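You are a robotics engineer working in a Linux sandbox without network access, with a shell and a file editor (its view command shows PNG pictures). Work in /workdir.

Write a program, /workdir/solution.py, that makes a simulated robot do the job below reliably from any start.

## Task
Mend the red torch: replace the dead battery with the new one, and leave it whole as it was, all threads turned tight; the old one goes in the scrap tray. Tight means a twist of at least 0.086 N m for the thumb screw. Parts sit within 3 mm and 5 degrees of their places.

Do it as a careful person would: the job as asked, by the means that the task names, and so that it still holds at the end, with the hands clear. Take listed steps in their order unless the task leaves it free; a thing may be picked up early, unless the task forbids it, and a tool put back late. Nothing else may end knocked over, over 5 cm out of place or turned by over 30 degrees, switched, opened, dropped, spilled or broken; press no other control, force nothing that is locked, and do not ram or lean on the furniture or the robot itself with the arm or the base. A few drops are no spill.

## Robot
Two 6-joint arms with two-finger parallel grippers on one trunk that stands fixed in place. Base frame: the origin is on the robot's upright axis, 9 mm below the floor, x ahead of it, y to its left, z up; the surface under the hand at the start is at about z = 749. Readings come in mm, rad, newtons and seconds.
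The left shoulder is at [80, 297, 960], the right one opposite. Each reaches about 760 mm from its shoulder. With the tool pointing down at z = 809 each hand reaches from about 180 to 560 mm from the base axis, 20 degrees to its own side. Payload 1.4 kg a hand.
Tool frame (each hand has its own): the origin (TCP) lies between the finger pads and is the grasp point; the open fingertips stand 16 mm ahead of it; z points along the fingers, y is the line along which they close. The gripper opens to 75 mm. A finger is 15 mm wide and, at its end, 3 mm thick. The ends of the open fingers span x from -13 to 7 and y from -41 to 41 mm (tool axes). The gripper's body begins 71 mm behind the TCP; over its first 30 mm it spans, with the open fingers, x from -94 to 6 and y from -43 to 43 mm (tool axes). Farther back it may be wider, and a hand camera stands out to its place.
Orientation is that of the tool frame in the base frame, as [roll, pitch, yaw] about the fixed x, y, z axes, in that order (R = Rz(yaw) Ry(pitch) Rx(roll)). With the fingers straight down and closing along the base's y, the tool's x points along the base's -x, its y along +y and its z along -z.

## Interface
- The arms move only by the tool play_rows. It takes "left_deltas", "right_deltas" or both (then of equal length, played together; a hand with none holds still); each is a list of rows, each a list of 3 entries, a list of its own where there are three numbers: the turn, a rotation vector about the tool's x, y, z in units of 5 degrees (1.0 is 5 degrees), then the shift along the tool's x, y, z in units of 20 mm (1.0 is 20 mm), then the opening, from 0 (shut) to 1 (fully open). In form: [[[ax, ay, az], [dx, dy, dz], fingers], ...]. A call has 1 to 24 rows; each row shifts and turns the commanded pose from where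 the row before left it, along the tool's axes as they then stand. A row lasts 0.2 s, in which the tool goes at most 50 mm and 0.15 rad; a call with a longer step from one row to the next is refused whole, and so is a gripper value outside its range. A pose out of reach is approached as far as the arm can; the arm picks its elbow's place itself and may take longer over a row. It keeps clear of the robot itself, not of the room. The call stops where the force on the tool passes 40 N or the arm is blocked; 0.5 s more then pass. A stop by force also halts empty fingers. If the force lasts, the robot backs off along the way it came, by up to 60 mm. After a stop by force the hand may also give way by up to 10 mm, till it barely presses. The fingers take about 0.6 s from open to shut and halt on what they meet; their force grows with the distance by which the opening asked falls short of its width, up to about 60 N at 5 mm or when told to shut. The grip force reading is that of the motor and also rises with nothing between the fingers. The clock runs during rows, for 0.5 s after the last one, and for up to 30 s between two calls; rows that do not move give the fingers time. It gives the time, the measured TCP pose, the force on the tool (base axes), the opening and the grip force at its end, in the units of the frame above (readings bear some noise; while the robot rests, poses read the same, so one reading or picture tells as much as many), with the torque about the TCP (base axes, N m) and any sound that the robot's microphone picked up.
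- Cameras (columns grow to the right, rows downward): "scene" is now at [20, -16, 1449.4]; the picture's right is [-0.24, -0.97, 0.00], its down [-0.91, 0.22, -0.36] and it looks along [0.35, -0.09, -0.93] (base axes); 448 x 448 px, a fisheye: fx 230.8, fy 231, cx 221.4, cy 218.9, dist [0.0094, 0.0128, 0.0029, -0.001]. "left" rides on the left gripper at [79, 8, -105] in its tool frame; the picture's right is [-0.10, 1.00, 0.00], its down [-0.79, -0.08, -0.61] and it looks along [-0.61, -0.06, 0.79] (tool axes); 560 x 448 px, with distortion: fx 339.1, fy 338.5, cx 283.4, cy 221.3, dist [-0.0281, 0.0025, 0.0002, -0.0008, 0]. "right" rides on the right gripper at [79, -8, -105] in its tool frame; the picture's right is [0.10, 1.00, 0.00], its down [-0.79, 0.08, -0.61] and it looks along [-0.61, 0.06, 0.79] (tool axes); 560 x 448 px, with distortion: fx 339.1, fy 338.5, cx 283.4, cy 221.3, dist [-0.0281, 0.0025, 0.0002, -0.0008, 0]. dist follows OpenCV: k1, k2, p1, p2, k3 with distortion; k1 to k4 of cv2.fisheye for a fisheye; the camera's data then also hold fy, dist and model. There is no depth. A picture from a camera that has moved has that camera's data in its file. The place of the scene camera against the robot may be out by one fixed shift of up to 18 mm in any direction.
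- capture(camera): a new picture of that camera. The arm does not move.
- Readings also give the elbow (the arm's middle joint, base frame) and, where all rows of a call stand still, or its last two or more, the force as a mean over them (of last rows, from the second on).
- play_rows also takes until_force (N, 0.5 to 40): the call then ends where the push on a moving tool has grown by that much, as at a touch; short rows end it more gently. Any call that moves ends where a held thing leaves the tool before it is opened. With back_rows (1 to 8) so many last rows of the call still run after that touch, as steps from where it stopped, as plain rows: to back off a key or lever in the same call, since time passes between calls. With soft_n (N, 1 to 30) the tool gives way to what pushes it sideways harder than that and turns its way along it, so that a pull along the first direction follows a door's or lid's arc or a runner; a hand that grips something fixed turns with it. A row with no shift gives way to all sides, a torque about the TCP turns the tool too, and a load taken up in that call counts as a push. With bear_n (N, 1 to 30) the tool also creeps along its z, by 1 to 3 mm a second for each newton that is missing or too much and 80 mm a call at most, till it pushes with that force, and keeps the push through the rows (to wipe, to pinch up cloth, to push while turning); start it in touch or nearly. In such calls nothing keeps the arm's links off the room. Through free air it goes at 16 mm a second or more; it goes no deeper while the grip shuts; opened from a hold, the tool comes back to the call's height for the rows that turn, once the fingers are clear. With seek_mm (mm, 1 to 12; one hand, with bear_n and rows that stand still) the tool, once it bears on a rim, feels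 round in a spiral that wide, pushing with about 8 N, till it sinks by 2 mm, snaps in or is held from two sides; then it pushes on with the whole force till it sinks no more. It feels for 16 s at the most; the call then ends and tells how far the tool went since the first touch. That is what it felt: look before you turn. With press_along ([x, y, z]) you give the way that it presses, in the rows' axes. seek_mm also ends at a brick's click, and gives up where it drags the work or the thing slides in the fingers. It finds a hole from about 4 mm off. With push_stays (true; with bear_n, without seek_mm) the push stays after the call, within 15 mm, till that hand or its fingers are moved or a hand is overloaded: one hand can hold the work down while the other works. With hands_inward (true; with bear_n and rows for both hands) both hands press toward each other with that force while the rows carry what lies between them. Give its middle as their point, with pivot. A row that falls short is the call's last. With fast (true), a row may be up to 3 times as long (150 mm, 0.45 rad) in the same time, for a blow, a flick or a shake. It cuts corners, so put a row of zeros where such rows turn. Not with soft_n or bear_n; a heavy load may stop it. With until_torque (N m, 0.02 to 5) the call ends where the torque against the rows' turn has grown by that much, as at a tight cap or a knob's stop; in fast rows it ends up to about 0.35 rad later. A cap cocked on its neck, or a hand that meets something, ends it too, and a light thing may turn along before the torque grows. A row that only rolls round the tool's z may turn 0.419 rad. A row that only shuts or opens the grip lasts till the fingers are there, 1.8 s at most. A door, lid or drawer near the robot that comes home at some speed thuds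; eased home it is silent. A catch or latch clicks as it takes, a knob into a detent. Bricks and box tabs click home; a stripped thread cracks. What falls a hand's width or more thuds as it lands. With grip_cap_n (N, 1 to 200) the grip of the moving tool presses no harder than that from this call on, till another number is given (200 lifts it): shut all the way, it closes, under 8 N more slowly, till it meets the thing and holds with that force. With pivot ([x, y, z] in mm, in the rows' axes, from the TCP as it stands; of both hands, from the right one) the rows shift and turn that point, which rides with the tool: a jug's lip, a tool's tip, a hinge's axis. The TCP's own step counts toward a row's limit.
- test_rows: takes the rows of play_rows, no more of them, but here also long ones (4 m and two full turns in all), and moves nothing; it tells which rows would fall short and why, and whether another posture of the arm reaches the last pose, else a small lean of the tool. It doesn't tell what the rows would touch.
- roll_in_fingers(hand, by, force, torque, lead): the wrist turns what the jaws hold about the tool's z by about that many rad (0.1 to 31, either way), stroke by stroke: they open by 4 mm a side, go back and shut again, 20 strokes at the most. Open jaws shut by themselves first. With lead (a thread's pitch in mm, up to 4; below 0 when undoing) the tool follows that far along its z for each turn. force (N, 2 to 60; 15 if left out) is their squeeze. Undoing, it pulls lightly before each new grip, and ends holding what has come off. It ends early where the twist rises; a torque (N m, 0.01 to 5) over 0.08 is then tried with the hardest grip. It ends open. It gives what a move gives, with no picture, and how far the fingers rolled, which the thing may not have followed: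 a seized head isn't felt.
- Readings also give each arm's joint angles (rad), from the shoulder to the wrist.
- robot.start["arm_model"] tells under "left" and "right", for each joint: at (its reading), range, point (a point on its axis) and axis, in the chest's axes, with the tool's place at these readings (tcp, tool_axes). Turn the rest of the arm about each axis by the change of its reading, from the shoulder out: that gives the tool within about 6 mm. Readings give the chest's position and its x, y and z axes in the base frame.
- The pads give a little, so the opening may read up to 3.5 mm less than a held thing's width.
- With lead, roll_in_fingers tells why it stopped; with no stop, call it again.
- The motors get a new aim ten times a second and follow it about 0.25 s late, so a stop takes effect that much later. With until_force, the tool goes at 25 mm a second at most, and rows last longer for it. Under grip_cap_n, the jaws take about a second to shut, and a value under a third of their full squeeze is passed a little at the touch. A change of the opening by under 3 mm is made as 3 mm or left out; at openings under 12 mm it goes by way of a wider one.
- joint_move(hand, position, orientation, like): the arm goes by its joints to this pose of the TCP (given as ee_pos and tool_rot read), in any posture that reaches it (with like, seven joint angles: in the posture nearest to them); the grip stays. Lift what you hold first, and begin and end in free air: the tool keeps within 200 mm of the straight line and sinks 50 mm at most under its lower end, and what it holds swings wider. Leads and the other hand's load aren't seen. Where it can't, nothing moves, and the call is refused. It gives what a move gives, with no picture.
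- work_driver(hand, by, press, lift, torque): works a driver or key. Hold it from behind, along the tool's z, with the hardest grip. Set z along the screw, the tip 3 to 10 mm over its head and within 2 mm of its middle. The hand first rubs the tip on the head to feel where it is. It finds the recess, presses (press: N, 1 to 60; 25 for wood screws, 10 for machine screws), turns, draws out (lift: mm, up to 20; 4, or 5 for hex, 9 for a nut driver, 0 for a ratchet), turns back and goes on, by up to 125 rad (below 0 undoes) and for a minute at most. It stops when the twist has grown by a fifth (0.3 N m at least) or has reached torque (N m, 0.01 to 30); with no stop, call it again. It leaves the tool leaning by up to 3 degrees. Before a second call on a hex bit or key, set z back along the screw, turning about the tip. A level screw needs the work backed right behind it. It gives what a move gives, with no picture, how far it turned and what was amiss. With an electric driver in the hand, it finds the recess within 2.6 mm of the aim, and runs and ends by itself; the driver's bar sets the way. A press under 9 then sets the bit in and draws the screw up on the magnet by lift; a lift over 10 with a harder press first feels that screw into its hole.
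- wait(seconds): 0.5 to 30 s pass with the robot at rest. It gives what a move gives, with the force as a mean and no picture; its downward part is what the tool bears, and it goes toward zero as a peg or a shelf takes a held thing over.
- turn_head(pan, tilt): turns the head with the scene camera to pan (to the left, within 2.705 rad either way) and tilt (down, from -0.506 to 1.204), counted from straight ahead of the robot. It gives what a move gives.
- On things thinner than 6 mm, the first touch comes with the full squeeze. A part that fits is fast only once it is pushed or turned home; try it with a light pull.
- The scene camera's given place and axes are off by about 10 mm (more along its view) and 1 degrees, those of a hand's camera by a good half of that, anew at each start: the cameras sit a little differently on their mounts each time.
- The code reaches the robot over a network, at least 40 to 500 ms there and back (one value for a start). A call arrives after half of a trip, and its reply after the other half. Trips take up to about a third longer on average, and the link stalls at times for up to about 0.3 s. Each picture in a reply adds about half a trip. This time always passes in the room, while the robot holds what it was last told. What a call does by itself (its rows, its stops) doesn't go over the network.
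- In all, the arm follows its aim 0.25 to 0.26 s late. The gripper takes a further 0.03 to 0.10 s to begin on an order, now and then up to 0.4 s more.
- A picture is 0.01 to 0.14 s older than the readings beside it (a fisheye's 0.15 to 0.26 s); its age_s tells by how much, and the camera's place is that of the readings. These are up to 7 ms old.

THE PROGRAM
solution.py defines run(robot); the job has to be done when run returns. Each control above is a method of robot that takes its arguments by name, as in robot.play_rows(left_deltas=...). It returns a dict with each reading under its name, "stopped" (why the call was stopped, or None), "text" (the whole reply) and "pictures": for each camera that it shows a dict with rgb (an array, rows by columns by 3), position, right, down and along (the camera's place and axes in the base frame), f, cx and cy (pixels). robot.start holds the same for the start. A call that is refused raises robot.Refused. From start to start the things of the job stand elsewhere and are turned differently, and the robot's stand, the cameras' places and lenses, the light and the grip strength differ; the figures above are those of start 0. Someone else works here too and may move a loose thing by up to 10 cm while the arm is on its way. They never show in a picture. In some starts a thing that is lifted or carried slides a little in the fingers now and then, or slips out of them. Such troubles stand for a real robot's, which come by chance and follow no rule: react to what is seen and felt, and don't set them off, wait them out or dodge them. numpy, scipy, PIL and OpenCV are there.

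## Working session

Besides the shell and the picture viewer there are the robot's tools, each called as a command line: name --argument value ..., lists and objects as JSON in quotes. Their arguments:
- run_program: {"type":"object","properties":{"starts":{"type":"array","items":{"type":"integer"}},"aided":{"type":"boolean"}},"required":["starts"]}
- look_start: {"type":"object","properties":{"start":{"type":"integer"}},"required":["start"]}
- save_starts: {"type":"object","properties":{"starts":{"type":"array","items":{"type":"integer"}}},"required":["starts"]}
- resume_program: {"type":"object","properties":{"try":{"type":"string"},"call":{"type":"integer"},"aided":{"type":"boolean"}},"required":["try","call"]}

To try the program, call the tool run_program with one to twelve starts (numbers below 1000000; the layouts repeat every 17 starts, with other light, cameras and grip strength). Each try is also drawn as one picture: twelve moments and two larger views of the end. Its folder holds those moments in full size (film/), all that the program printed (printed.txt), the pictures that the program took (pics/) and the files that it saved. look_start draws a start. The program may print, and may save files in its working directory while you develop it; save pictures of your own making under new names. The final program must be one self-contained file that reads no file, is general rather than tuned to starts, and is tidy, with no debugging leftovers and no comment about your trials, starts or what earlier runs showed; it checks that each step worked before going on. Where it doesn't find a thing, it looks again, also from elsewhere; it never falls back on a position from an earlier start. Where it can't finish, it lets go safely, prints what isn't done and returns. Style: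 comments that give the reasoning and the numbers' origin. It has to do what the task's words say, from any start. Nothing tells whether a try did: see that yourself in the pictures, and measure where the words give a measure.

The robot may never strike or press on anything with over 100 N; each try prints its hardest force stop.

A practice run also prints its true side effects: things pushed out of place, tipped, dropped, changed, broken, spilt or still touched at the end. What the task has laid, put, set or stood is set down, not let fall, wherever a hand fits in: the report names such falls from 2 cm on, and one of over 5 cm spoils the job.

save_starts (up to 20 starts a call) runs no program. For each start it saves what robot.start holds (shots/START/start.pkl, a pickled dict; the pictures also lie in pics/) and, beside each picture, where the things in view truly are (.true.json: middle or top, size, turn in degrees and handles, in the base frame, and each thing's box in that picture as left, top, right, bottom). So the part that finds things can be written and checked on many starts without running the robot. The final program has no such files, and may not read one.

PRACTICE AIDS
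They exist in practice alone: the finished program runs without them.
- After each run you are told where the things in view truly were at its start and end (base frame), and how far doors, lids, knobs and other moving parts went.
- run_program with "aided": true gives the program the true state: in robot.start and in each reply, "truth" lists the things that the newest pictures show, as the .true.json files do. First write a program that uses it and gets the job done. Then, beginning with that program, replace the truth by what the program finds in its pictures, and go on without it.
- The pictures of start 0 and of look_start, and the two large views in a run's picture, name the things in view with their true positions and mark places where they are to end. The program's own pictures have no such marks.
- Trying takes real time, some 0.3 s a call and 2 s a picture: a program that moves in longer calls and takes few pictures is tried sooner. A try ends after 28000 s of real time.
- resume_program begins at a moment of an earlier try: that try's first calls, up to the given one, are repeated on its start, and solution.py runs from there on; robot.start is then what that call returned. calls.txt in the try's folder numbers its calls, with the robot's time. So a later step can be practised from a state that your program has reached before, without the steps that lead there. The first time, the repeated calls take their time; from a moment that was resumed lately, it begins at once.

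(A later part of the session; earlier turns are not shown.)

```bash
cd /workdir && cat src/20*.py src/70*.py
```

```text
# ---------------------------------------------------------------------------------------------
# Shapes: every thing is a union of coloured convex solids, so its outline can be predicted
# for any camera and fitted to the edges of a picture.
# ---------------------------------------------------------------------------------------------

ANY, RED, DARK, PALE, METAL, YELLOW, WOOD, SHADE, MIRROR, UNSURE = range(10)


class Solid:
    """The convex hull of some points. 'outline' and 'creases' weigh its two kinds of edge in a
    fit; with both at 0 it only hides what lies behind it."""

    def __init__(self, points, colour, outline=1.0, creases=0.0):
        self.points = np.asarray(points, float)
        self.colour, self.outline, self.creases = colour, outline, creases


def box(xs, ys, zs, *style):
    return Solid(list(itertools.product(xs, ys, zs)), *style)


def ring(radius, corners=24):
    a = (np.arange(corners) + 0.5) * 2 * np.pi / corners
    # The corners stand out a little, so that the polygon straddles the circle.
    return radius * (1 + (np.pi / corners) ** 2 / 3) * np.c_[np.cos(a), np.sin(a)]


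def post(x, y, radius, zs, *style, corners=24):
    return Solid([(x + u, y + v, z) for z in zs for u, v in ring(radius, corners)], *style)


def hole(x, y, radius, z):
    """A hole's mouth in a face at the height z. Pegs are aimed at it, so its edge counts double."""
    return post(x, y, radius, (z + 0.02, z + 0.06), SHADE, 2, corners=16)


def prism(outline, zs, *style):
    return Solid([(x, y, z) for z in zs for x, y in outline], *style)


class Shape:
    def __init__(self, solids):
        self.solids = solids
        self.points = np.vstack([s.points for s in solids])
        planes, edges, self.first = [], [], []
        point_count = 0
        for k, solid in enumerate(solids):
            hull = ConvexHull(solid.points)
            # The hull comes in triangles; those in one plane make one face.
            equations = hull.equations * [1, 1, 1, 0.01]
            same = norm(equations[:, None] - equations[None]) < 1e-4
            kept, face = np.unique(same.argmax(1), return_inverse=True)
            face = face + len(planes)
            self.first.append(len(planes))
            planes.extend(hull.equations[kept])
            for a, (corners, neighbours) in enumerate(zip(hull.simplices, hull.neighbors)):
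                for c, b in enumerate(neighbours):
                    if face[a] < face[b]:
                        edges.append((*(np.delete(corners, c) + point_count), face[a], face[b], k))
            point_count += len(solid.points)
        self.planes, self.edges = np.array(planes), np.array(edges)
        self.first.append(len(planes))
        self.colour, self.outline, self.creases = (
            np.array([getattr(s, key) for s in solids]) for key in ("colour", "outline", "creases"))
        self.middle = np.array([(s.points.min(0) + s.points.max(0)) / 2 for s in solids])
        self.radius = np.array([norm(s.points - m).max() for s, m in zip(solids, self.middle)])
        # Points about 10 mm apart on its edges, for keeping it clear of other things.
        ends = self.points[self.edges[:, :2]]
        skin = np.vstack([np.linspace(a, b, int(norm(a - b) / 10) + 2) for a, b in ends])
        self.skin = skin[np.unique(np.floor(skin / 7), axis=0, return_index=True)[1]]

    def gap(self, points):
        """The distance to the nearest of the points: 40 at most, less near corners, below 0 inside."""
        outside = np.maximum(self.points.min(0) - points, points - self.points.max(0)).max(1)
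        heights = points[outside < 40] @ self.planes[:, :3].T + self.planes[:, 3]
        return np.maximum.reduceat(heights, self.first[:-1], axis=1).min(initial=40)

    def cast(self, origin, rays):
        """Distance, colour and face normal where each unit ray first meets the shape."""
        distance = np.full(len(rays), np.inf)
        colour = np.full(len(rays), ANY)
        normal = np.zeros((len(rays), 3))
        to_middle = self.middle - origin
        near = norm(to_middle) ** 2 - (rays @ to_middle.T) ** 2 < self.radius ** 2
        for k in np.flatnonzero(near.any(0)):
            which = np.flatnonzero(near[:, k])
            planes = self.planes[self.first[k]:self.first[k + 1]]
            slope = rays[which] @ planes[:, :3].T + 1e-12
            t = -(planes[:, :3] @ origin + planes[:, 3]) / slope
            entries = np.where(slope < 0, t, -np.inf)
            enter, leave = entries.max(1), np.where(slope > 0, t, np.inf).min(1)
            hit = (enter < leave) & (enter > 0) & (enter < distance[which])
            distance[which[hit]], colour[which[hit]] = enter[hit], self.colour[k]
            normal[which[hit]] = planes[entries[hit].argmax(1), :3]
        return distance, colour, normal


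def cast(scene, rays):
    """Shape.cast for a list of (shape, its pose in the camera frame)."""
    distance = np.full(len(rays), np.inf)
    colour = np.full(len(rays), ANY)
    normal = np.zeros((len(rays), 3))
    for shape, T in scene:
        d, c, n = shape.cast(inv(T)[:3, 3], rays @ T[:3, :3])
        nearer = d < distance
        distance[nearer], colour[nearer], normal[nearer] = d[nearer], c[nearer], n[nearer] @ T[:3, :3].T
    return distance, colour, normal
# ---------------------------------------------------------------------------------------------
# Taking parts up and setting them down
# ---------------------------------------------------------------------------------------------

PADS = shift(-1, 0, TIP - 4)  # where the pads bear on a part, in the tool frame


def lies_flat(T):
    """Whether a part at the pose T lies upright on the bench itself."""
    return lean_of(T) < 9 and T[2, 3] < 8


def off_seat(belief, name):
    return to_vector(inv(PARTS[name].seat) @ belief.pose(name, "body"))


def unmoved(arm, name):
    """Looks whether a loose thing still is where it was, unless that is hidden from here. If it
    isn't, it is searched for."""
    belief, shape = arm.belief, arm.belief.shape[name]
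    before, picture = belief.pose(name), see(arm)
    view = belief.pose(picture.camera)
    X = apply(inv(view) @ before, shape.skin)
    shown = picture.shows(picture.project(X)) & (cast(belief.scene(view, [name]), unit(X))[0] > norm(X))
    if belief.rides_on(name, ["body"]) or name in PARTS and shown.mean() < 0.45:
        return True
    belief.loosen(name, LYING)
    fallen = not lies_flat(before)
    enough = 0.75 if fallen else 0.55
    if belief.fit(picture, [name], enough) < enough and not spot(arm.rig, picture, name, shape, before, fallen):
        find(arm.rig, name, shape, before, name in PARTS)
        return False
    return norm(to_vector(inv(before) @ belief.pose(name))) < 8


def reach_for(rig, name, goals=None, care=1):
    """Plans a part's way and brings the open jaws round it. Returns the moves."""
    belief = rig.belief
    for _ in range(6):
        moves = plan(rig, name, goals, care)
        arm, reach, _, _, part, jaws = moves[0]
        above = part.shape.points[:, 2].max() - part.grip[1] + 6
        go(arm, raised(belief.pose(name) @ reach, above + 28), jaws)
        if unmoved(arm, name):
            arm.move(raised(belief.pose(name) @ reach, above))
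            if unmoved(arm, name):
                arm.settle(raised(belief.pose(name) @ reach, above), 2)
                arm.settle(belief.pose(name) @ reach, 1)
                return moves
    raise Trouble(f"the {name} doesn't stay where it is seen")


def holding(arm):
    """Whether the opening suits the held part's width, within the 3 mm that the pads give."""
    return abs(arm.opening - arm.held_width) < 3


def take_hold(move, name, squeeze=None):
    """Shuts the jaws, which centre the part between them and turn it square."""
    arm, belief, part = move.arm, move.arm.belief, move.part
    arm.grip(0, squeeze or part.squeeze)
    for _ in range(2):
        if 0.4 < arm.opening - part.width < 10:  # friction holds it askew
            arm.grip(min(arm.opening + 6, FULL_OPENING))
            arm.grip(0)
    if abs(arm.opening - part.width) > 3:
        arm.grip(move.jaws)
        if belief.parent[name] == "cradle":
            arm.rig.lost.add(name)
        raise Trouble(f"the jaws didn't get hold of the {name}")
    kept = from_vector(to_vector(belief.pose(name, arm.hand) @ move.reach) * [1, 0, 1, 0, 1, 0])
    belief.put(name, kept @ inv(move.grasp), SEATED, arm.hand)
    belief.loosen(name, spread([1, 0.15, 0.8], [0.25, 0.6, 0.3]), move.grasp @ PADS)
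    arm.held, arm.held_width, belief.load[arm.hand] = name, part.width, part.weight


def watch(arm):
    """Looks at the torch and at how the held part sits in the fingers, where it may have slid."""
    belief, name = arm.belief, arm.held
    if not holding(arm):
        raise Trouble(f"the {name} has slipped out")
    # Right over the body, the cover hides all of it but a glossy sliver, which would mislead a fit.
    hidden = name == "cover" and norm(belief.pose(name, "body")[:2, 3]) < 20
    picture = arm.look() if hidden else see(arm)
    pads, slide = inv(belief.value[name]) @ PADS, spread([1, 0, 1], [0, 1.5, 0])
    belief.loosen(name, 0.4 * slide, pads)
    enough = 0.7 if PARTS[name].weight > 1 else 0.4  # a heavy part swings far once it slides
    share = belief.fit(picture, [name], enough)
    if share < enough:
        guesses = [PADS @ turn("y", angle) @ inv(pads) for angle in range(-30, 31, 10)]
        if not belief.refit(picture, name, guesses, spread([3, 0.5, 3], [2, 4.5, 2]), pads, max(share + 0.12, 0.55)):
            belief.fit(picture, [name])


def open_jaws(arm, onto, sigma):
    """Opens the jaws with no strain left in the arm, so that the hand doesn't jump."""
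    belief, name = arm.belief, arm.held
    belief.load[arm.hand] = 0.0
    arm.press(arm.pose, 0 * UP, 12)
    belief.attach(name, onto, sigma)
    arm.held = None
    arm.grip(min(arm.opening + RELEASE, FULL_OPENING))


def let_go(arm, onto, sigma):
    open_jaws(arm, onto, sigma)
    if abs(arm.pose[2, 1]) > 0.3:  # the part leans on the lower finger, which eases it down
        arm.move(arm.pose @ shift(0, 0, -20), 3)
    arm.move(raised(arm.pose, 45))


def hand_gap(arm, place):
    """The room that the hand has with the held part at a place, the way the part now sits in the fingers."""
    T = place @ inv(arm.belief.value[arm.held])
    return Space(arm.rig, [arm.hand]).gap(apply(T, hand_points(arm.hand, round(arm.opening))))


def place_nearby(arm):
    """A free place on the bench where the hand can leave what it holds."""
    belief, name = arm.belief, arm.held
    places, cost = free_places(arm.rig, name, [])
    places = places @ as_it_lies(name, belief.pose(name))[1]
    tools = places @ inv(belief.value[name])
    cost += norm((tools - arm.pose)[:, :3, 3]) / 100 + 10 * ramp(arm.room(tools), 8, -20)
    cost += [10 * ramp(hand_gap(arm, place), 12, -4) for place in places]
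    return places[cost.argmin()]


def lower(arm, goal, onto=None):
    """Carries the held part to a place on the bench, or in a thing, which may get moved meanwhile."""
    belief, name = arm.belief, arm.held
    place = inv(belief.pose(onto or "cradle")) @ goal
    for _ in range(4):
        if not onto and hand_gap(arm, place) < 0:  # the part has slid since the place was chosen
            place = place_nearby(arm)
        go(arm, raised(belief.pose(onto or "cradle") @ place, 36 if onto else 20) @ inv(belief.value[name]))
        watch(arm)
        if unmoved(arm, onto) if onto else hand_gap(arm, place) >= 0:
            break
    T = belief.pose(onto or "cradle") @ place @ inv(belief.value[name])
    if arm.room(T) < -25:
        raise Trouble(f"the place for the {name} is out of reach")
    arm.move(raised(T, 8), 15)
    belief.load[arm.hand] = 0.0
    arm.press(raised(T, -2), -1.0 * UP)
    if apply(arm.pose - T, arm.point)[2] > 7:
        arm.rig.bench.rule_out(belief.pose(name))
        raise Trouble(f"something is in the way under the {name}")


def set_down(arm, goal, onto=None):
    name = arm.held
    lower(arm, goal, onto)
    let_go(arm, "cradle", LYING + spread(1, [1, 3, 1]))
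    unmoved(arm, name)


def fetch(rig, name, goals=None, care=1, unseat=take_hold):
    """Takes a part up, by way of other places if need be, so that it can go to one of the goals.
    Returns that last move. 'unseat' takes it out of the torch."""
    for _ in range(6):
        move, *more = reach_for(rig, name, goals, care)
        (unseat if rig.belief.parent[name] == "body" else take_hold)(move, name)
        if not more:
            return move
        set_down(move.arm, move.goal)
    raise Trouble(f"the {name} doesn't get to where it has to go")


class Fitting:
    """The held part on its way into a seat, which is given in the frame of another thing."""

    def __init__(self, arm, frame, seat):
        self.arm, self.belief, self.name, self.frame, self.seat = arm, arm.belief, arm.held, frame, seat

    def tool(self, height, x=0.0, y=0.0):
        """The tool's pose with the part that far from its seat."""
        return self.belief.pose(self.frame) @ shift(x, y, height) @ self.seat @ inv(self.belief.value[self.name])

    @property
    def offset(self):
        return (self.belief.pose(self.name, self.frame) - self.seat)[:3, 3]

    @property
    def height(self):
        return self.offset[2]

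    def sink(self, height, within, twist=0):
        """Lowers the part to a height. The arm lands within about a millimetre; if the part
        catches on the way, it is rubbed lightly across the spot till it drops in."""
        self.arm.press(self.tool(height), 0 * UP, 3)
        caught = self.height
        dev_say("down", caught)  #DEV
        if caught > height + within:
            star = [r * turn("z", a + twist)[:2, 0] for a in (0, 60, 120) for r in (1, 2, 1, 0, -1, -2, -1, 0)]
            self.arm.drive([(self.tool(caught, *2.5 * p), -1.1 * UP, None) for p in star])
            self.arm.press(self.tool(height), 0 * UP)
            dev_say("rubbed", self.height)  #DEV
        return self.height < height + within

    def enter(self, rim):
        """Brings the part over its seat and down past the height 'rim', where it can catch."""
        arm = self.arm
        go(arm, self.tool(rim + 22))
        watch(arm)
        for attempt in range(5):
            arm.settle(self.tool(rim + 5), 0.8)
            watch(arm)
            arm.settle(self.tool(rim + 3), 0.6)
            dev_say("hover", inv(self.seat) @ self.belief.pose(self.name, self.frame))  #DEV
            if norm(self.offset[:2]) > 6:  # farther than the rubbing reaches
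                continue
            # The first step is short, so that a part that catches isn't turned in the fingers.
            if all(self.sink(max(rim - depth, 1.5), 3.2, 25 * attempt) for depth in (5, 9)):
                return
            jolted(self.belief)
        raise Trouble(f"the {self.name} doesn't go in")


def drawn_out(arm):
    """How far the held part is over its seat. A part that sticks brings the torch up with it."""
    belief = arm.belief
    belief.loosen("body", spread([2, 1, 4], [3, 3, 0.5]))
    see(arm)
    height = Fitting(arm, "body", PARTS[arm.held].seat).height
    dev_say("out", height, belief.pose("body"))  #DEV
    jolted(belief)
    return height
```

```bash
cd /workdir && cat src/25*.py src/50*.py
```

```text
# ---------------------------------------------------------------------------------------------
# The gripper and the things of the job. Dimensions were measured from many-view pictures.
# ---------------------------------------------------------------------------------------------

BOTH = np.array([-1.0, 1.0])


def camera_mount(hand):
    """The stated place of a hand camera in its tool frame."""
    s = SIDE[hand]
    right, along = unit(np.array([-0.0978 * s, 0.9952, 0])), unit(np.array([-0.6091, -0.0598 * s, 0.7908]))
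    T = shift(79.26, 7.03, -103.7) if hand == "left" else shift(79.62, -7.62, -104.95)
    T[:3, :3] = Rotation.from_matrix(np.c_[right, np.cross(along, right), along]).as_matrix()
    return T


def finger(with_rack):
    """One finger, its pad at y = 0 and its back toward +y. One of the two carries a rack on
    the camera's side."""
    kink = [(5.8, 0.33, -9.4), (-33.2, 0.9, -16.1), (-33.2, 5.9, -16.1), (6.87, 7.03, -12.4)]
    tip = [(x, y + t, z) for x, y, z in ((5.8, 0, 16), (-4.95, 0, 16), (-15.3, -0.2, 4)) for t in (0, 2.78)]
    back = [(6.7, 22.73, -50.1), (4.7, 24.43, -60.7)] if with_rack else [(6.8, 24.62, -54.3), (6.9, 24.54, -62.4)]
    out = [Solid(tip + kink, DARK), Solid(kink + back + [(5.8, 1, -61), (-75, 3.5, -63), (-75, 23.5, -63)], DARK)]
    if with_rack:
        out += [box((1.57, 7.95), (-33, 22), (-64.82, -72), DARK), box((-20, 9), (-36.5, 26), (-66, -80), UNSURE, 0)]
    return out


@functools.lru_cache(maxsize=None)
def gripper(hand, opening, with_edges):
    """The gripper as a shape to fit, or without edges as a mask that is half a millimetre larger."""
    solids = [box((-94, 0.18), 42.6 * BOTH, (-71.03, -110), DARK)]
    for s in (1, -1):
        solids += [Solid((f.points + [0, opening / 2 + 0.41, 0]) * [1, s, 1], f.colour, f.outline)
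                   for f in finger(s == SIDE[hand])]
    if not with_edges:
        solids = [Solid(f.points + 0.5 * np.sign(f.points - f.points.mean(0)), UNSURE, 0) for f in solids]
    return Shape(solids)


@functools.lru_cache(maxsize=None)
def hand_points(hand, opening):
    """Points on the whole hand, from the fingertips to the wrist, for keeping it clear of things."""
    points = []
    for z in (16, 10, 4, -4, -12, -22, -34, -44, -52, -65):
        back = np.interp(z, (-52, -35, -16, 16), (-94, -55, -33, -5))
        thickness = np.interp(z, (-50, -12, 4), (24, 7, 3))
        points += [(x, s * (opening / 2 + y), z) for x in np.linspace(back, 6, int(2 - back / 25))
                   for y in (0, thickness) for s in BOTH]
    points += itertools.product(np.linspace(-94, 6, 5), np.linspace(-43, 43, 4), (-71, -95))
    points += [(u - 44, v, z) for u, v in ring(30, 8) for z in (-130, -165, -200)]
    points += [(x, 0, -120) for x in (5, 30, 55)]  # the camera's rod, then its housing
    return np.vstack([points, apply(camera_mount(hand), box(11 * BOTH, 11 * BOTH, (-30, -4), DARK).points)])


# Middle and radius of balls round wrist, camera, gripper and fingers. They keep ahead of the
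# robot's chest (base frame) and short of the wall at the bench's end (cradle's frame). The last
# number is how much more each needs beside the beam that carries the shoulders.
HAND_BALLS = np.array([(*WRIST, 62, 0), (85, 0, -125, 36, 18), (-50, 0, -80, 58, 25), (0, 0, -10, 50, 25)])
CHEST_X, BEAM_TOP, WALL_X = 148, 920, 352

# The torch's frame lies in the plane where its two halves meet, on its axis and half way along
# it: x toward the lens, y toward the handle, z up.
SPLIT = 39.9  # the height of that plane over the table


def arch(x, half_width, height, corner):
    """A cross section of half the case."""
    a = np.linspace(0, np.pi / 2, 7)
    return [(x, s * (half_width - corner + corner * np.cos(t)), height - corner + corner * np.sin(t))
            for s in BOTH for t in a] + [(x, s * half_width, 0) for s in BOTH]


def half_case():
    arches = [arch(-114, 27.9, 27.7, 11.7), arch(49.6, 27.9, 27.7, 11.7), arch(66.4, 31.1, 31.1, 31.1),
              arch(98.5, 38.6, 38.6, 38.6), arch(113.5, 38.8, 38.8, 38.8)]
    handle = ([(-100.5, 24), (-88.2, 24), (-86.1, 56), (-88.1, 67.6), (-98.5, 62.5)],
              [(-88.1, 56), (18.2, 56), (18.2, 67.6), (-88.1, 67.6)],
              [(33.3, 24), (48.7, 24), (24.3, 64.5), (18.2, 67.6), (13.8, 56)])
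    return ([Solid(a + b, RED) for a, b in zip(arches, arches[1:])]
            + [prism(outline, (1.5, 9.2), RED) for outline in handle])


def battery_shape(colour, *extra):
    return Shape([box((-45.6, 33), 21.8 * BOTH, (0, 28.5), colour, 1, 1), box((33, 45.6), 21.8 * BOTH, (0, 28.5), DARK),
                  *extra])


COVER_TOP, BLOCK_TOP = 27.7, 29.5
PEG = 8.5  # the height of the pegs that carry the lamp and the keeper
SCREWS = {"front screw": shift(40, 0, -4.7), "rear screw": shift(-102, 0, -4.7)}  # their tips when tight
SOCKETS = {"front screw": shift(25, 0, 3), "rear screw": shift(-25, 0, 3)}  # and when they stand in the block
COVER = Shape(half_case() + [box((-32.3, 24.3), 15.2 * BOTH, (26.7, 27.8), PALE)]  # the window
              + [hole(*T[:2, 3], 2.5, COVER_TOP) for T in SCREWS.values()]
              + [box(-36 + s * np.array([26.5, 29]), (56, 68), (0, 13), RED, 0) for s in BOTH])
BODY = Shape([Solid(s.points * [1, 1, -1], RED) for s in half_case()] + [
    box((16, 36), (-30, -20), (-12, -3), UNSURE, 0),  # the switch
    Solid([(x, u, v) for x, r in ((60, 17), (80, 29), (100, 36), (114, 37)) for u, v in ring(r, 12)],
          UNSURE, 0),  # the reflector mirrors whatever is near
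    box((-95.3, -81), 14 * BOTH, (-1, 12.5), RED, 0),  # the keeper's pillar and its two cheeks
    box((-95.3, -81), (11.5, 14), (12, 16.5), UNSURE, 0), box((-95.3, -81), (-11.5, -14), (12, 16.5), UNSURE, 0),
    box((14.3, 26.9), 21.2 * BOTH, (-1, 12.4), RED, 1, 1),  # the bulkhead with its white + and -
    box((17.1, 24.3), (16.3, 18.4), (12, 12.6), PALE), box((19.6, 21.7), (13.8, 21), (12, 12.6), PALE),
    box((17.3, 23.9), (-16.3, -13), (12, 12.6), PALE)])
CRADLE = Shape([box((-125.9, 44), 40.7 * BOTH, (0, 15.9), WOOD, 1, 1),
                box((-125.9, -114.4), 29.5 * BOTH, (15.9, 28.9), WOOD, 1, 1)]
               + [box(xs, (29.5 * s, 40.7 * s), (15.9, 28.9), WOOD, 1, 1)
                  for s in BOTH for xs in ((-125.9, -83.8), (5.9, 44))])
BLOCK = Shape([box(40 * BOTH, 15 * BOTH, (0, BLOCK_TOP), WOOD, 1, 1)]
              + [hole(*T[:2, 3], 2.8, BLOCK_TOP) for T in SOCKETS.values()])
SCREW = Shape([post(0, 0, 8.85, (44.9, 45), METAL), post(0, 0, 8.85, (36, 44.9), MIRROR, 0.7),
               post(0, 0, 2, (0, 36), MIRROR, 0.7, corners=12)])
CLIP = Shape([box(25.85 * BOTH, 8.85 * BOTH, (0, 21), DARK, 1, 0.5)])
LAMP = Shape([box(26.5 * BOTH, 17 * BOTH, (0, 8.2), PALE, 1, 1)] + [hole(20.5, 10 * s, 2.13, 8.2) for s in BOTH])
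KEEPER = Shape([box(18.1 * BOTH, 11 * BOTH, (0, 9.2), DARK, 1, 0.5),
                post(-11.3, 0, 2.8, (8, 9.3), UNSURE, 0, corners=12)])  # the hole for its peg
BATTERY = battery_shape(YELLOW)
TERMINAL = np.array([40, 12, 28.5])  # the red dot on its top
DEAD_BATTERY = battery_shape(DARK, box((26, 47), (0, 23), (24, 31), UNSURE, 0))  # a crust on one terminal
TRAY = Shape([prism([(u + 59 * np.sign(u), v + 36.5 * np.sign(v)) for u, v in ring(7, 16)], (0, 24.6), METAL, 1, 1)])
# An A3 sheet that leans back on a prop, from the middle of its foot line, with some to spare.
LEAFLET = Shape([Solid([(x, y, z) for x in 225 * BOTH for y, z in ((-8, 0), (130, 275), (200, 0))], PALE)])


def placed(shape, T):
    return [Solid(apply(T, s.points), s.colour, s.outline, s.creases) for s in shape.solids]


CLIP_SEAT, CLIP_TOP = shift(-36, 62, -8), (-36, 62, 13)
WHOLE_TORCH = Shape(CRADLE.solids + [solid for shape, T in ((BODY, shift()), (COVER, shift()), (CLIP, CLIP_SEAT),
                                                           *((SCREW, T) for T in SCREWS.values()))
                                     for solid in placed(shape, shift(0, 0, SPLIT) @ T)])


class Part(NamedTuple):
    """A part's frame lies in the middle of its foot. The jaws close along its y."""
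    shape: Shape
    seat: np.ndarray  # its place in the torch's frame
    width: float
    weight: float  # N
    squeeze: float  # N, enough to draw it from a tight seat
    grip: tuple  # x and z of the fingertips, chosen so that they clear the torch at the seat
    parking: tuple  # about where it waits on the bench
    offsets: tuple = (0,)  # how far short of 'grip' a stretched arm may take it


BATTERY_SEAT = shift(-34.2, 0, -17.1)
PARTS = {
    "body": Part(BODY, shift(), 55.8, 3.0, 55, (-15, -9), (0, 0)),
    "cover": Part(COVER, shift(), 55.8, 1.5, 30, (0, 5), (-140, -150)),
    "clip": Part(CLIP, CLIP_SEAT, 17.7, 0.1, 30, (0, 10), (0, -120)),
    "lamp": Part(LAMP, shift(-0.2, 0, 12.7), 33.8, 0.2, 30, (8, 2.5), (-110, 130)),
    "keeper": Part(KEEPER, shift(-77.6, 0, 13.2), 21.6, 0.1, 40, (5, 2.5), (-150, 100)),
    "dead battery": Part(DEAD_BATTERY, BATTERY_SEAT, 43.6, 2.8, 50, (0, 19), (30, -140), (0, 12, 24, 33)),
    "new battery": Part(BATTERY, BATTERY_SEAT, 43.6, 2.8, 50, (0, 19), (30, -140), (0, 12, 24, 33)),
    **{name: Part(SCREW, T, 17, 0.1, 25, (0, 37), (-195, 0)) for name, T in SCREWS.items()},
}
# ---------------------------------------------------------------------------------------------
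# Moving the arms
# ---------------------------------------------------------------------------------------------

class Trouble(Exception):
    """A step did not work out."""


class Space:
    """The things that a hand has to keep clear of: all but those named and what rides on them."""

    def __init__(self, rig, without):
        self.things = [(shape, inv(rig.belief.pose(name)))
                       for name, shape in rig.belief.shape.items() if not rig.belief.rides_on(name, without)]
        self.things += [(LEAFLET, inv(T)) for T in rig.bench.leaflets]

    def gap(self, points):
        return min((shape.gap(apply(T, points)) for shape, T in self.things), default=40)


class Arm:
    """One arm. It is told true poses in the cradle's frame and commands what leads there. Its
    joints are springs, so a push is set by how far the command lies beyond the tool."""

    def __init__(self, rig, hand):
        self.rig, self.hand, self.belief = rig, hand, rig.belief
        self.command = self.read  # rows count from the last commanded pose
        self.jaws = FULL_OPENING
        self.lag = np.zeros(6)  # degrees by which the joints lately came to rest off their command
        self.lead = np.zeros(6)  # degrees by which they were last sent further against friction
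        self.intent = self.pose, 0 * UP  # the pose and the push last asked for
        self.held, self.held_width = None, 0.0
        self.shortfalls = 0

    @property
    def read(self):
        return self.belief.read[self.hand]

    @property
    def pose(self):
        return self.belief.pose(self.hand)

    @property
    def base(self):
        return inv(self.belief.value["cradle"])

    @property
    def shoulder(self):
        return apply(self.base, shoulder(self.hand))

    @property
    def opening(self):
        return self.belief.opening[self.hand]

    @property
    def point(self):
        """What has to be in the right place, in the tool frame: the held part's foot or the fingertips."""
        return self.belief.value[self.held][:3, 3] if self.held else TIP * UP

    def joints(self, T):
        return inverse(self.hand, inv(self.base) @ T @ inv(self.belief.value[self.hand]), LEAST_BEND)

    def room(self, T):
        """Degrees or mm left to the nearest limit, for one pose or many."""
        q, stretch = self.joints(T)
        q = np.stack([q, q - self.belief.value[self.hand + " offsets"]])  # true and as read
        balls = apply(T, HAND_BALLS[:, :3])
        x, _, z = np.moveaxis(apply(inv(self.base), balls), -1, 0)
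        gaps = np.min([x - CHEST_X - HAND_BALLS[:, 4] * ramp(z, BEAM_TOP + 50, BEAM_TOP), WALL_X - balls[..., 0],
                       self.rig.bench.from_leaflets(balls)], axis=0) - HAND_BALLS[:, 3]
        return np.min([np.minimum(q - JOINT_LOW, JOINT_HIGH - q).min((0, -1)), stretch, gaps.min(-1)], axis=0)

    def balls(self, T):
        """Middles and radii of balls that cover the arm's links (the first 18), its hand and its load."""
        joints = apply(self.base, forward(self.hand, self.joints(T)[0])[1])
        links = np.linspace(joints[1:4], joints[2:5], 6).reshape(-1, 3)
        load = apply(T, self.belief.skin(self.held, self.hand)) if self.held else links[:0]
        return (np.vstack([links, apply(T, HAND_BALLS[:, :3]), load]),
                np.r_[np.full(len(links), 50), HAND_BALLS[:, 3], np.full(len(load), 30)])

    def surface(self, heights=(0,)):
        """Points on the hand as it stands, raised by each of the heights, for distance queries."""
        X = apply(self.pose, hand_points(self.hand, round(self.opening)))
        return KDTree(np.vstack([X + height * UP for height in heights]))

    def apart(self, T, other_pose, hands=True):
        """The gap between the arms. That between the hands can be left out: their balls are coarse."""
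        (A, a), (B, b) = self.balls(T), self.rig.other(self).balls(other_pose)
        gaps = norm(A[:, None] - B) - a[:, None] - b
        return gaps.min() if hands else min(gaps[:18].min(), gaps[:, :18].min())

    def give(self, q):
        """The degrees that each joint gives way for each newton that the fingertips exert."""
        return torques(self.hand, q, TIP * UP) @ self.base[:3, :3].T / STIFFNESS[:, None]

    def aim(self, T, push):
        """The joint angles to command so that the tool exerts the force 'push' at T."""
        # Where the arm is too short the tool leans: each degree brings the wrist about 4 mm nearer.
        point = apply(T, self.point)
        pivot = shift(*point) @ turn("z", bearing(point - self.shoulder))
        T = pivot @ turn("y", np.clip(self.joints(T)[1] / 4, -8, 0)) @ inv(pivot) @ T
        q = true = self.joints(T)[0]
        for _ in range(5):
            error = self.belief.misreading(self.hand, q)[0]
            q = np.clip(true - error, JOINT_LOW, JOINT_HIGH)
        if norm(q + error - true) > 0.01:
            # The other joints make up for one at its limit, at the cost of the tool's direction.
            J = jacobian(self.hand, true, self.point) * spread(1, 0.5)[:, None]
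            q = lsq_linear(J, J @ (true - error), (JOINT_LOW, JOINT_HIGH), "bvls").x
            if apply(self.base @ forward(self.hand, q + error)[0], self.point)[2] < min(point[2], 150) - 12:
                raise Trouble(f"the {self.hand} arm can't get there")
        return q - self.lag + self.give(q) @ (push + self.belief.load[self.hand] * UP)

    def strain(self):
        """How far the joints lie behind their command beyond lag, friction and load, and their give."""
        q = inverse(self.hand, self.read)[0]
        give = self.give(q)
        idle_lag = self.lag - self.lead - give[:, 2] * self.belief.load[self.hand]
        behind = inverse(self.hand, self.command)[0] - q + idle_lag
        # A nearly straight elbow can bend by degrees without moving the tool, which is no strain.
        bending = unit(np.array([0, 1, -2, 1, 0, 0]))
        return behind - ramp(q[2] - FOREARM_BEND, 35, 20) * (behind @ bending) * bending, give

    @property
    def push(self):
        """The force that the tool exerts. The springs tell it far better than the motors do."""
        strain, give = self.strain()
        return np.linalg.lstsq(give, strain, rcond=None)[0]

    @property
    def twist(self):
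        """The torque in N m that the tool exerts about the upright, clockwise from above. It winds
        up the springs of shoulder and wrist in series."""
        wound = jacobian(self.hand, inverse(self.hand, self.read)[0]) @ self.strain()[0]
        return -wound[5] / (1 / STIFFNESS[0] + 1 / STIFFNESS[-1])

    def play(self, steps, **options):
        """Plays rows through a list of (command, opening)."""
        limits = (140, 25) if options.get("fast") else (48, 8.5)  # just under a row's
        starts = [self.command] + [T for T, _ in steps]
        steps = [(P, jaws) for start, (T, jaws) in zip(starts, steps) for P in line(start, T, *limits)]
        for first in range(0, len(steps), 24):
            rows, poses = [], [self.command]
            for T, jaws in steps[first:first + 24]:
                v = to_vector(inv(poses[-1]) @ T).round(5)
                rows.append([(v[3:] / 5).tolist(), (v[:3] / 20).tolist(), float(jaws) / FULL_OPENING])
                poses.append(T)
            self.command = poses[-1]  #DEV
            reply = self.rig.call("play_rows", **{self.hand + "_deltas": rows}, **options)
            self.command, self.jaws = poses[-1], jaws
            short = re.search(r"out of reach.*?row (\d+).*?short by ([\d.]+) mm", reply["text"])
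            if reply["stopped"]:
                self.command = self.read
            elif short:
                A, B = poses[int(short[1]) - 1:][:2]
                self.command = between(B, A, min(float(short[2]) / (norm((B - A)[:3, 3]) + 0.1), 1))
                self.shortfalls += 1
            else:
                continue
            if short or inverse(self.hand, self.read)[0][2] < FOREARM_BEND + 10:
                self.relax()
            self.intent = self.pose, 0 * UP
            raise Trouble(f"the {self.hand} arm {reply['stopped'] or 'is out of reach'}")

    def relax(self):
        """Commands the pose that the tool has. A stop does that by itself, but after a row that falls
        short the command is uncertain, and a straight elbow might go on to bend the wrong way."""
        q = np.clip(inverse(self.hand, self.read, 10)[0], JOINT_LOW, JOINT_HIGH)
        T = forward(self.hand, q)[0]
        with contextlib.suppress(Trouble):
            reply = self.rig.call("joint_move", hand=self.hand, position=T[:3, 3].tolist(),
                                  orientation=Rotation.from_matrix(T[:3, :3]).as_euler("xyz").tolist(),
                                  like=(np.insert(q, 2, 0) * DEG).tolist())
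            self.command = self.read if reply["stopped"] else T

    def drive(self, points, **options):
        """Goes through a list of (pose, push, opening). Each joint is sent further by what
        friction holds it back."""
        steps, last, self.lead = [], inverse(self.hand, self.read)[0], np.zeros(6)
        for T, push, jaws in points:
            q = self.aim(T, push)
            self.lead, last = np.clip(self.lead + 2 * (q - last), -FRICTION, FRICTION), q
            steps.append((forward(self.hand, np.clip(q + self.lead, JOINT_LOW, JOINT_HIGH))[0],
                          self.jaws if jaws is None else jaws))
        self.intent = points[-1][:2]
        self.play(steps, **options)

    def follow(self, poses, jaws=None):
        """Moves through free air, and learns the joints' lag from where they come to rest."""
        self.drive([(T, 0 * UP, jaws) for T in poses])
        self.lag = np.clip(self.lag - 0.35 * self.strain()[0], -2.5, 2.5)

    def move(self, T, mm=25.0, jaws=None):
        self.follow(line(self.pose, T, mm, 7), jaws)

    def settle(self, T, within=0.8, tries=4):
        """Moves to T again and again, since friction stops the arm short. Height matters least."""
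        for _ in range(tries):
            miss = apply(self.pose - T, self.point)
            if norm(miss * [1, 1, 0.5]) < within:
                break
            self.move(T, 12)

    def press(self, T, push, mm=6.0, **options):
        """Moves in touch with something, to T or as far toward it as the force 'push' gets."""
        start, before = self.intent
        n = len(line(start, T, mm, 3)) + int(3 * norm(push - before) / mm)  # the arm gives about 3 mm a newton
        shares = np.arange(1, n + 1) / n
        self.drive([(between(start, T, s), before + (push - before) * s, None) for s in shares], **options)

    def grip(self, jaws, force=None):
        self.play([(self.command, jaws)] * 2, **({} if force is None else {"grip_cap_n": force}))

    def detour(self, way, points):
        """The way bent round the other arm, the chest, the wall and the leaflets, as smoothly as
        can be. 'points' lie on the hand and its load."""
        other = self.rig.other(self)
        other_pose, other_hand = other.pose, other.surface()

        def danger(T):
            # The robot refuses to go on where its arms come within 35 to 45 mm of each other.
            X = apply(T, points)
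            gaps = [other_hand.query(X)[0].min() - 70, self.apart(T, other_pose, False) - 55,
                    self.rig.bench.from_leaflets(X).min() - 30, WALL_X - X[:, 0].max(), self.room(T)]
            return -np.minimum(gaps, 0).sum() / 20

        if not any(map(danger, way[1:-1])):
            return way
        bends = np.vstack([ring(0, 1)] + [ring(radius, 8) for radius in (20, 45, 75, 115)])
        jerk = (norm(bends[:, None] - bends) / 80) ** 2
        costs, routes = np.where(jerk[0] > 0, np.inf, 0), [way[:1]] * len(bends)
        for T in way[1:-1]:
            options, arriving = [shift(*by) @ T for by in bends], costs[:, None] + jerk
            costs = arriving.min(0) + [danger(P) ** 2 for P in options]
            routes = [routes[k] + [P] for k, P in zip(arriving.argmin(0), options)]
        return routes[(costs + jerk[0]).argmin()] + way[-1:]

    def travel(self, goal, jaws=None):
        """To 'goal' with all joints turning evenly, which keeps them in range. The way is lifted
        just enough to clear the things, so what slips out has little height to fall."""
        jaws = self.jaws if jaws is None else jaws
        space, base = Space(self.rig, [self.hand]), self.base
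        least = self.opening if self.held else 0
        points = [hand_points(self.hand, round(max(width, least))) for width in (self.jaws, jaws)]
        points = np.vstack(points + ([self.belief.skin(self.held, self.hand)] if self.held else []))

        def lift(T):
            X = apply(T, points)
            lowest = max(0, (self.rig.bench.headroom(X) - X[:, 2]).max())
            return next((h for h in lowest + np.arange(0, 150, 5) if space.gap(X + h * UP) > 15), 150)

        a, b = (inverse(self.hand, inv(base) @ T, LEAST_BEND)[0] for T in (self.pose, goal))
        n = int(max(np.abs(b - a).max() / 7, np.abs(b - a)[:3].max() / 4)) + 2
        way = self.detour([base @ forward(self.hand, q)[0] for q in np.linspace(a, b, n)], points)
        # Each lift begins a step early, lasts a step longer and then slopes off.
        steps = np.abs(np.arange(n)[:, None] - np.arange(n))
        lifts = (np.array([lift(T) for T in way]) - 20 * np.maximum(steps - 1, 0)).max(1)
        if lifts[0] > 12:
            self.move(raised(way[0], lifts[0]))
        self.follow([raised(T, h) for T, h in zip(way[1:-1], lifts[1:])] + [raised(goal, lifts[-1])]
                    + line(raised(goal, lifts[-1]), goal, 25, 7), jaws)

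    def view(self, point, distance, pitch=0.0, swing=0.0):
        """A pose from which the camera sees a point just short of the fingertips."""
        yaw = bearing(point - self.shoulder) + swing
        poses = []
        for lean in np.arange(pitch, 56, 5):
            T = turn("z", -swing) @ pointing(yaw, lean) @ turn("z", -swing)
            T = shift(*(point - apply(T @ camera_mount(self.hand), distance * unit(np.array([0, -0.25, 1]))))) @ T
            poses.append(raised(T, max(0, 130 - T[2, 3])))
        return poses[np.minimum(self.room(np.array(poses)), 8).argmax()]

    def look(self):
        return Picture(self.rig.call("capture", camera=self.hand)["pictures"][self.hand], self.hand)


class Rig:
    """The robot with its belief and with all that it has heard."""

    def __init__(self, robot):
        self.robot, self.readings, self.belief, self.sounds = robot, {}, Belief(), []
        self.note(robot.start)
        self.arms = self.left, self.right = Arm(self, "left"), Arm(self, "right")
        self.bench, self.lost = Bench(), set()

    def note(self, reply):
        self.readings.update(reply)
        if reply.get("heard"):
            self.sounds.append(str(reply["heard"]))
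        for hand in SIDE:
            T = shift(*self.readings[hand + "_ee_pos"])
            T[:3, :3] = Rotation.from_euler("xyz", self.readings[hand + "_tool_rot"]).as_matrix()
            self.belief.take_reading(hand, T, self.readings[hand + "_opening"])

    def call(self, control, **arguments):
        try:
            reply = getattr(self.robot, control)(**arguments)
        except self.robot.Refused as refusal:
            dev_say("refused", refusal)  #DEV
            raise Trouble(f"{control} was refused: {refusal}") from refusal
        self.note(reply)
        dev_call(self, control, arguments, reply)  #DEV
        return reply

    def heard(self, sound):
        return any(sound in sounds for sounds in self.sounds)

    def other(self, arm):
        return self.right if arm is self.left else self.left
```

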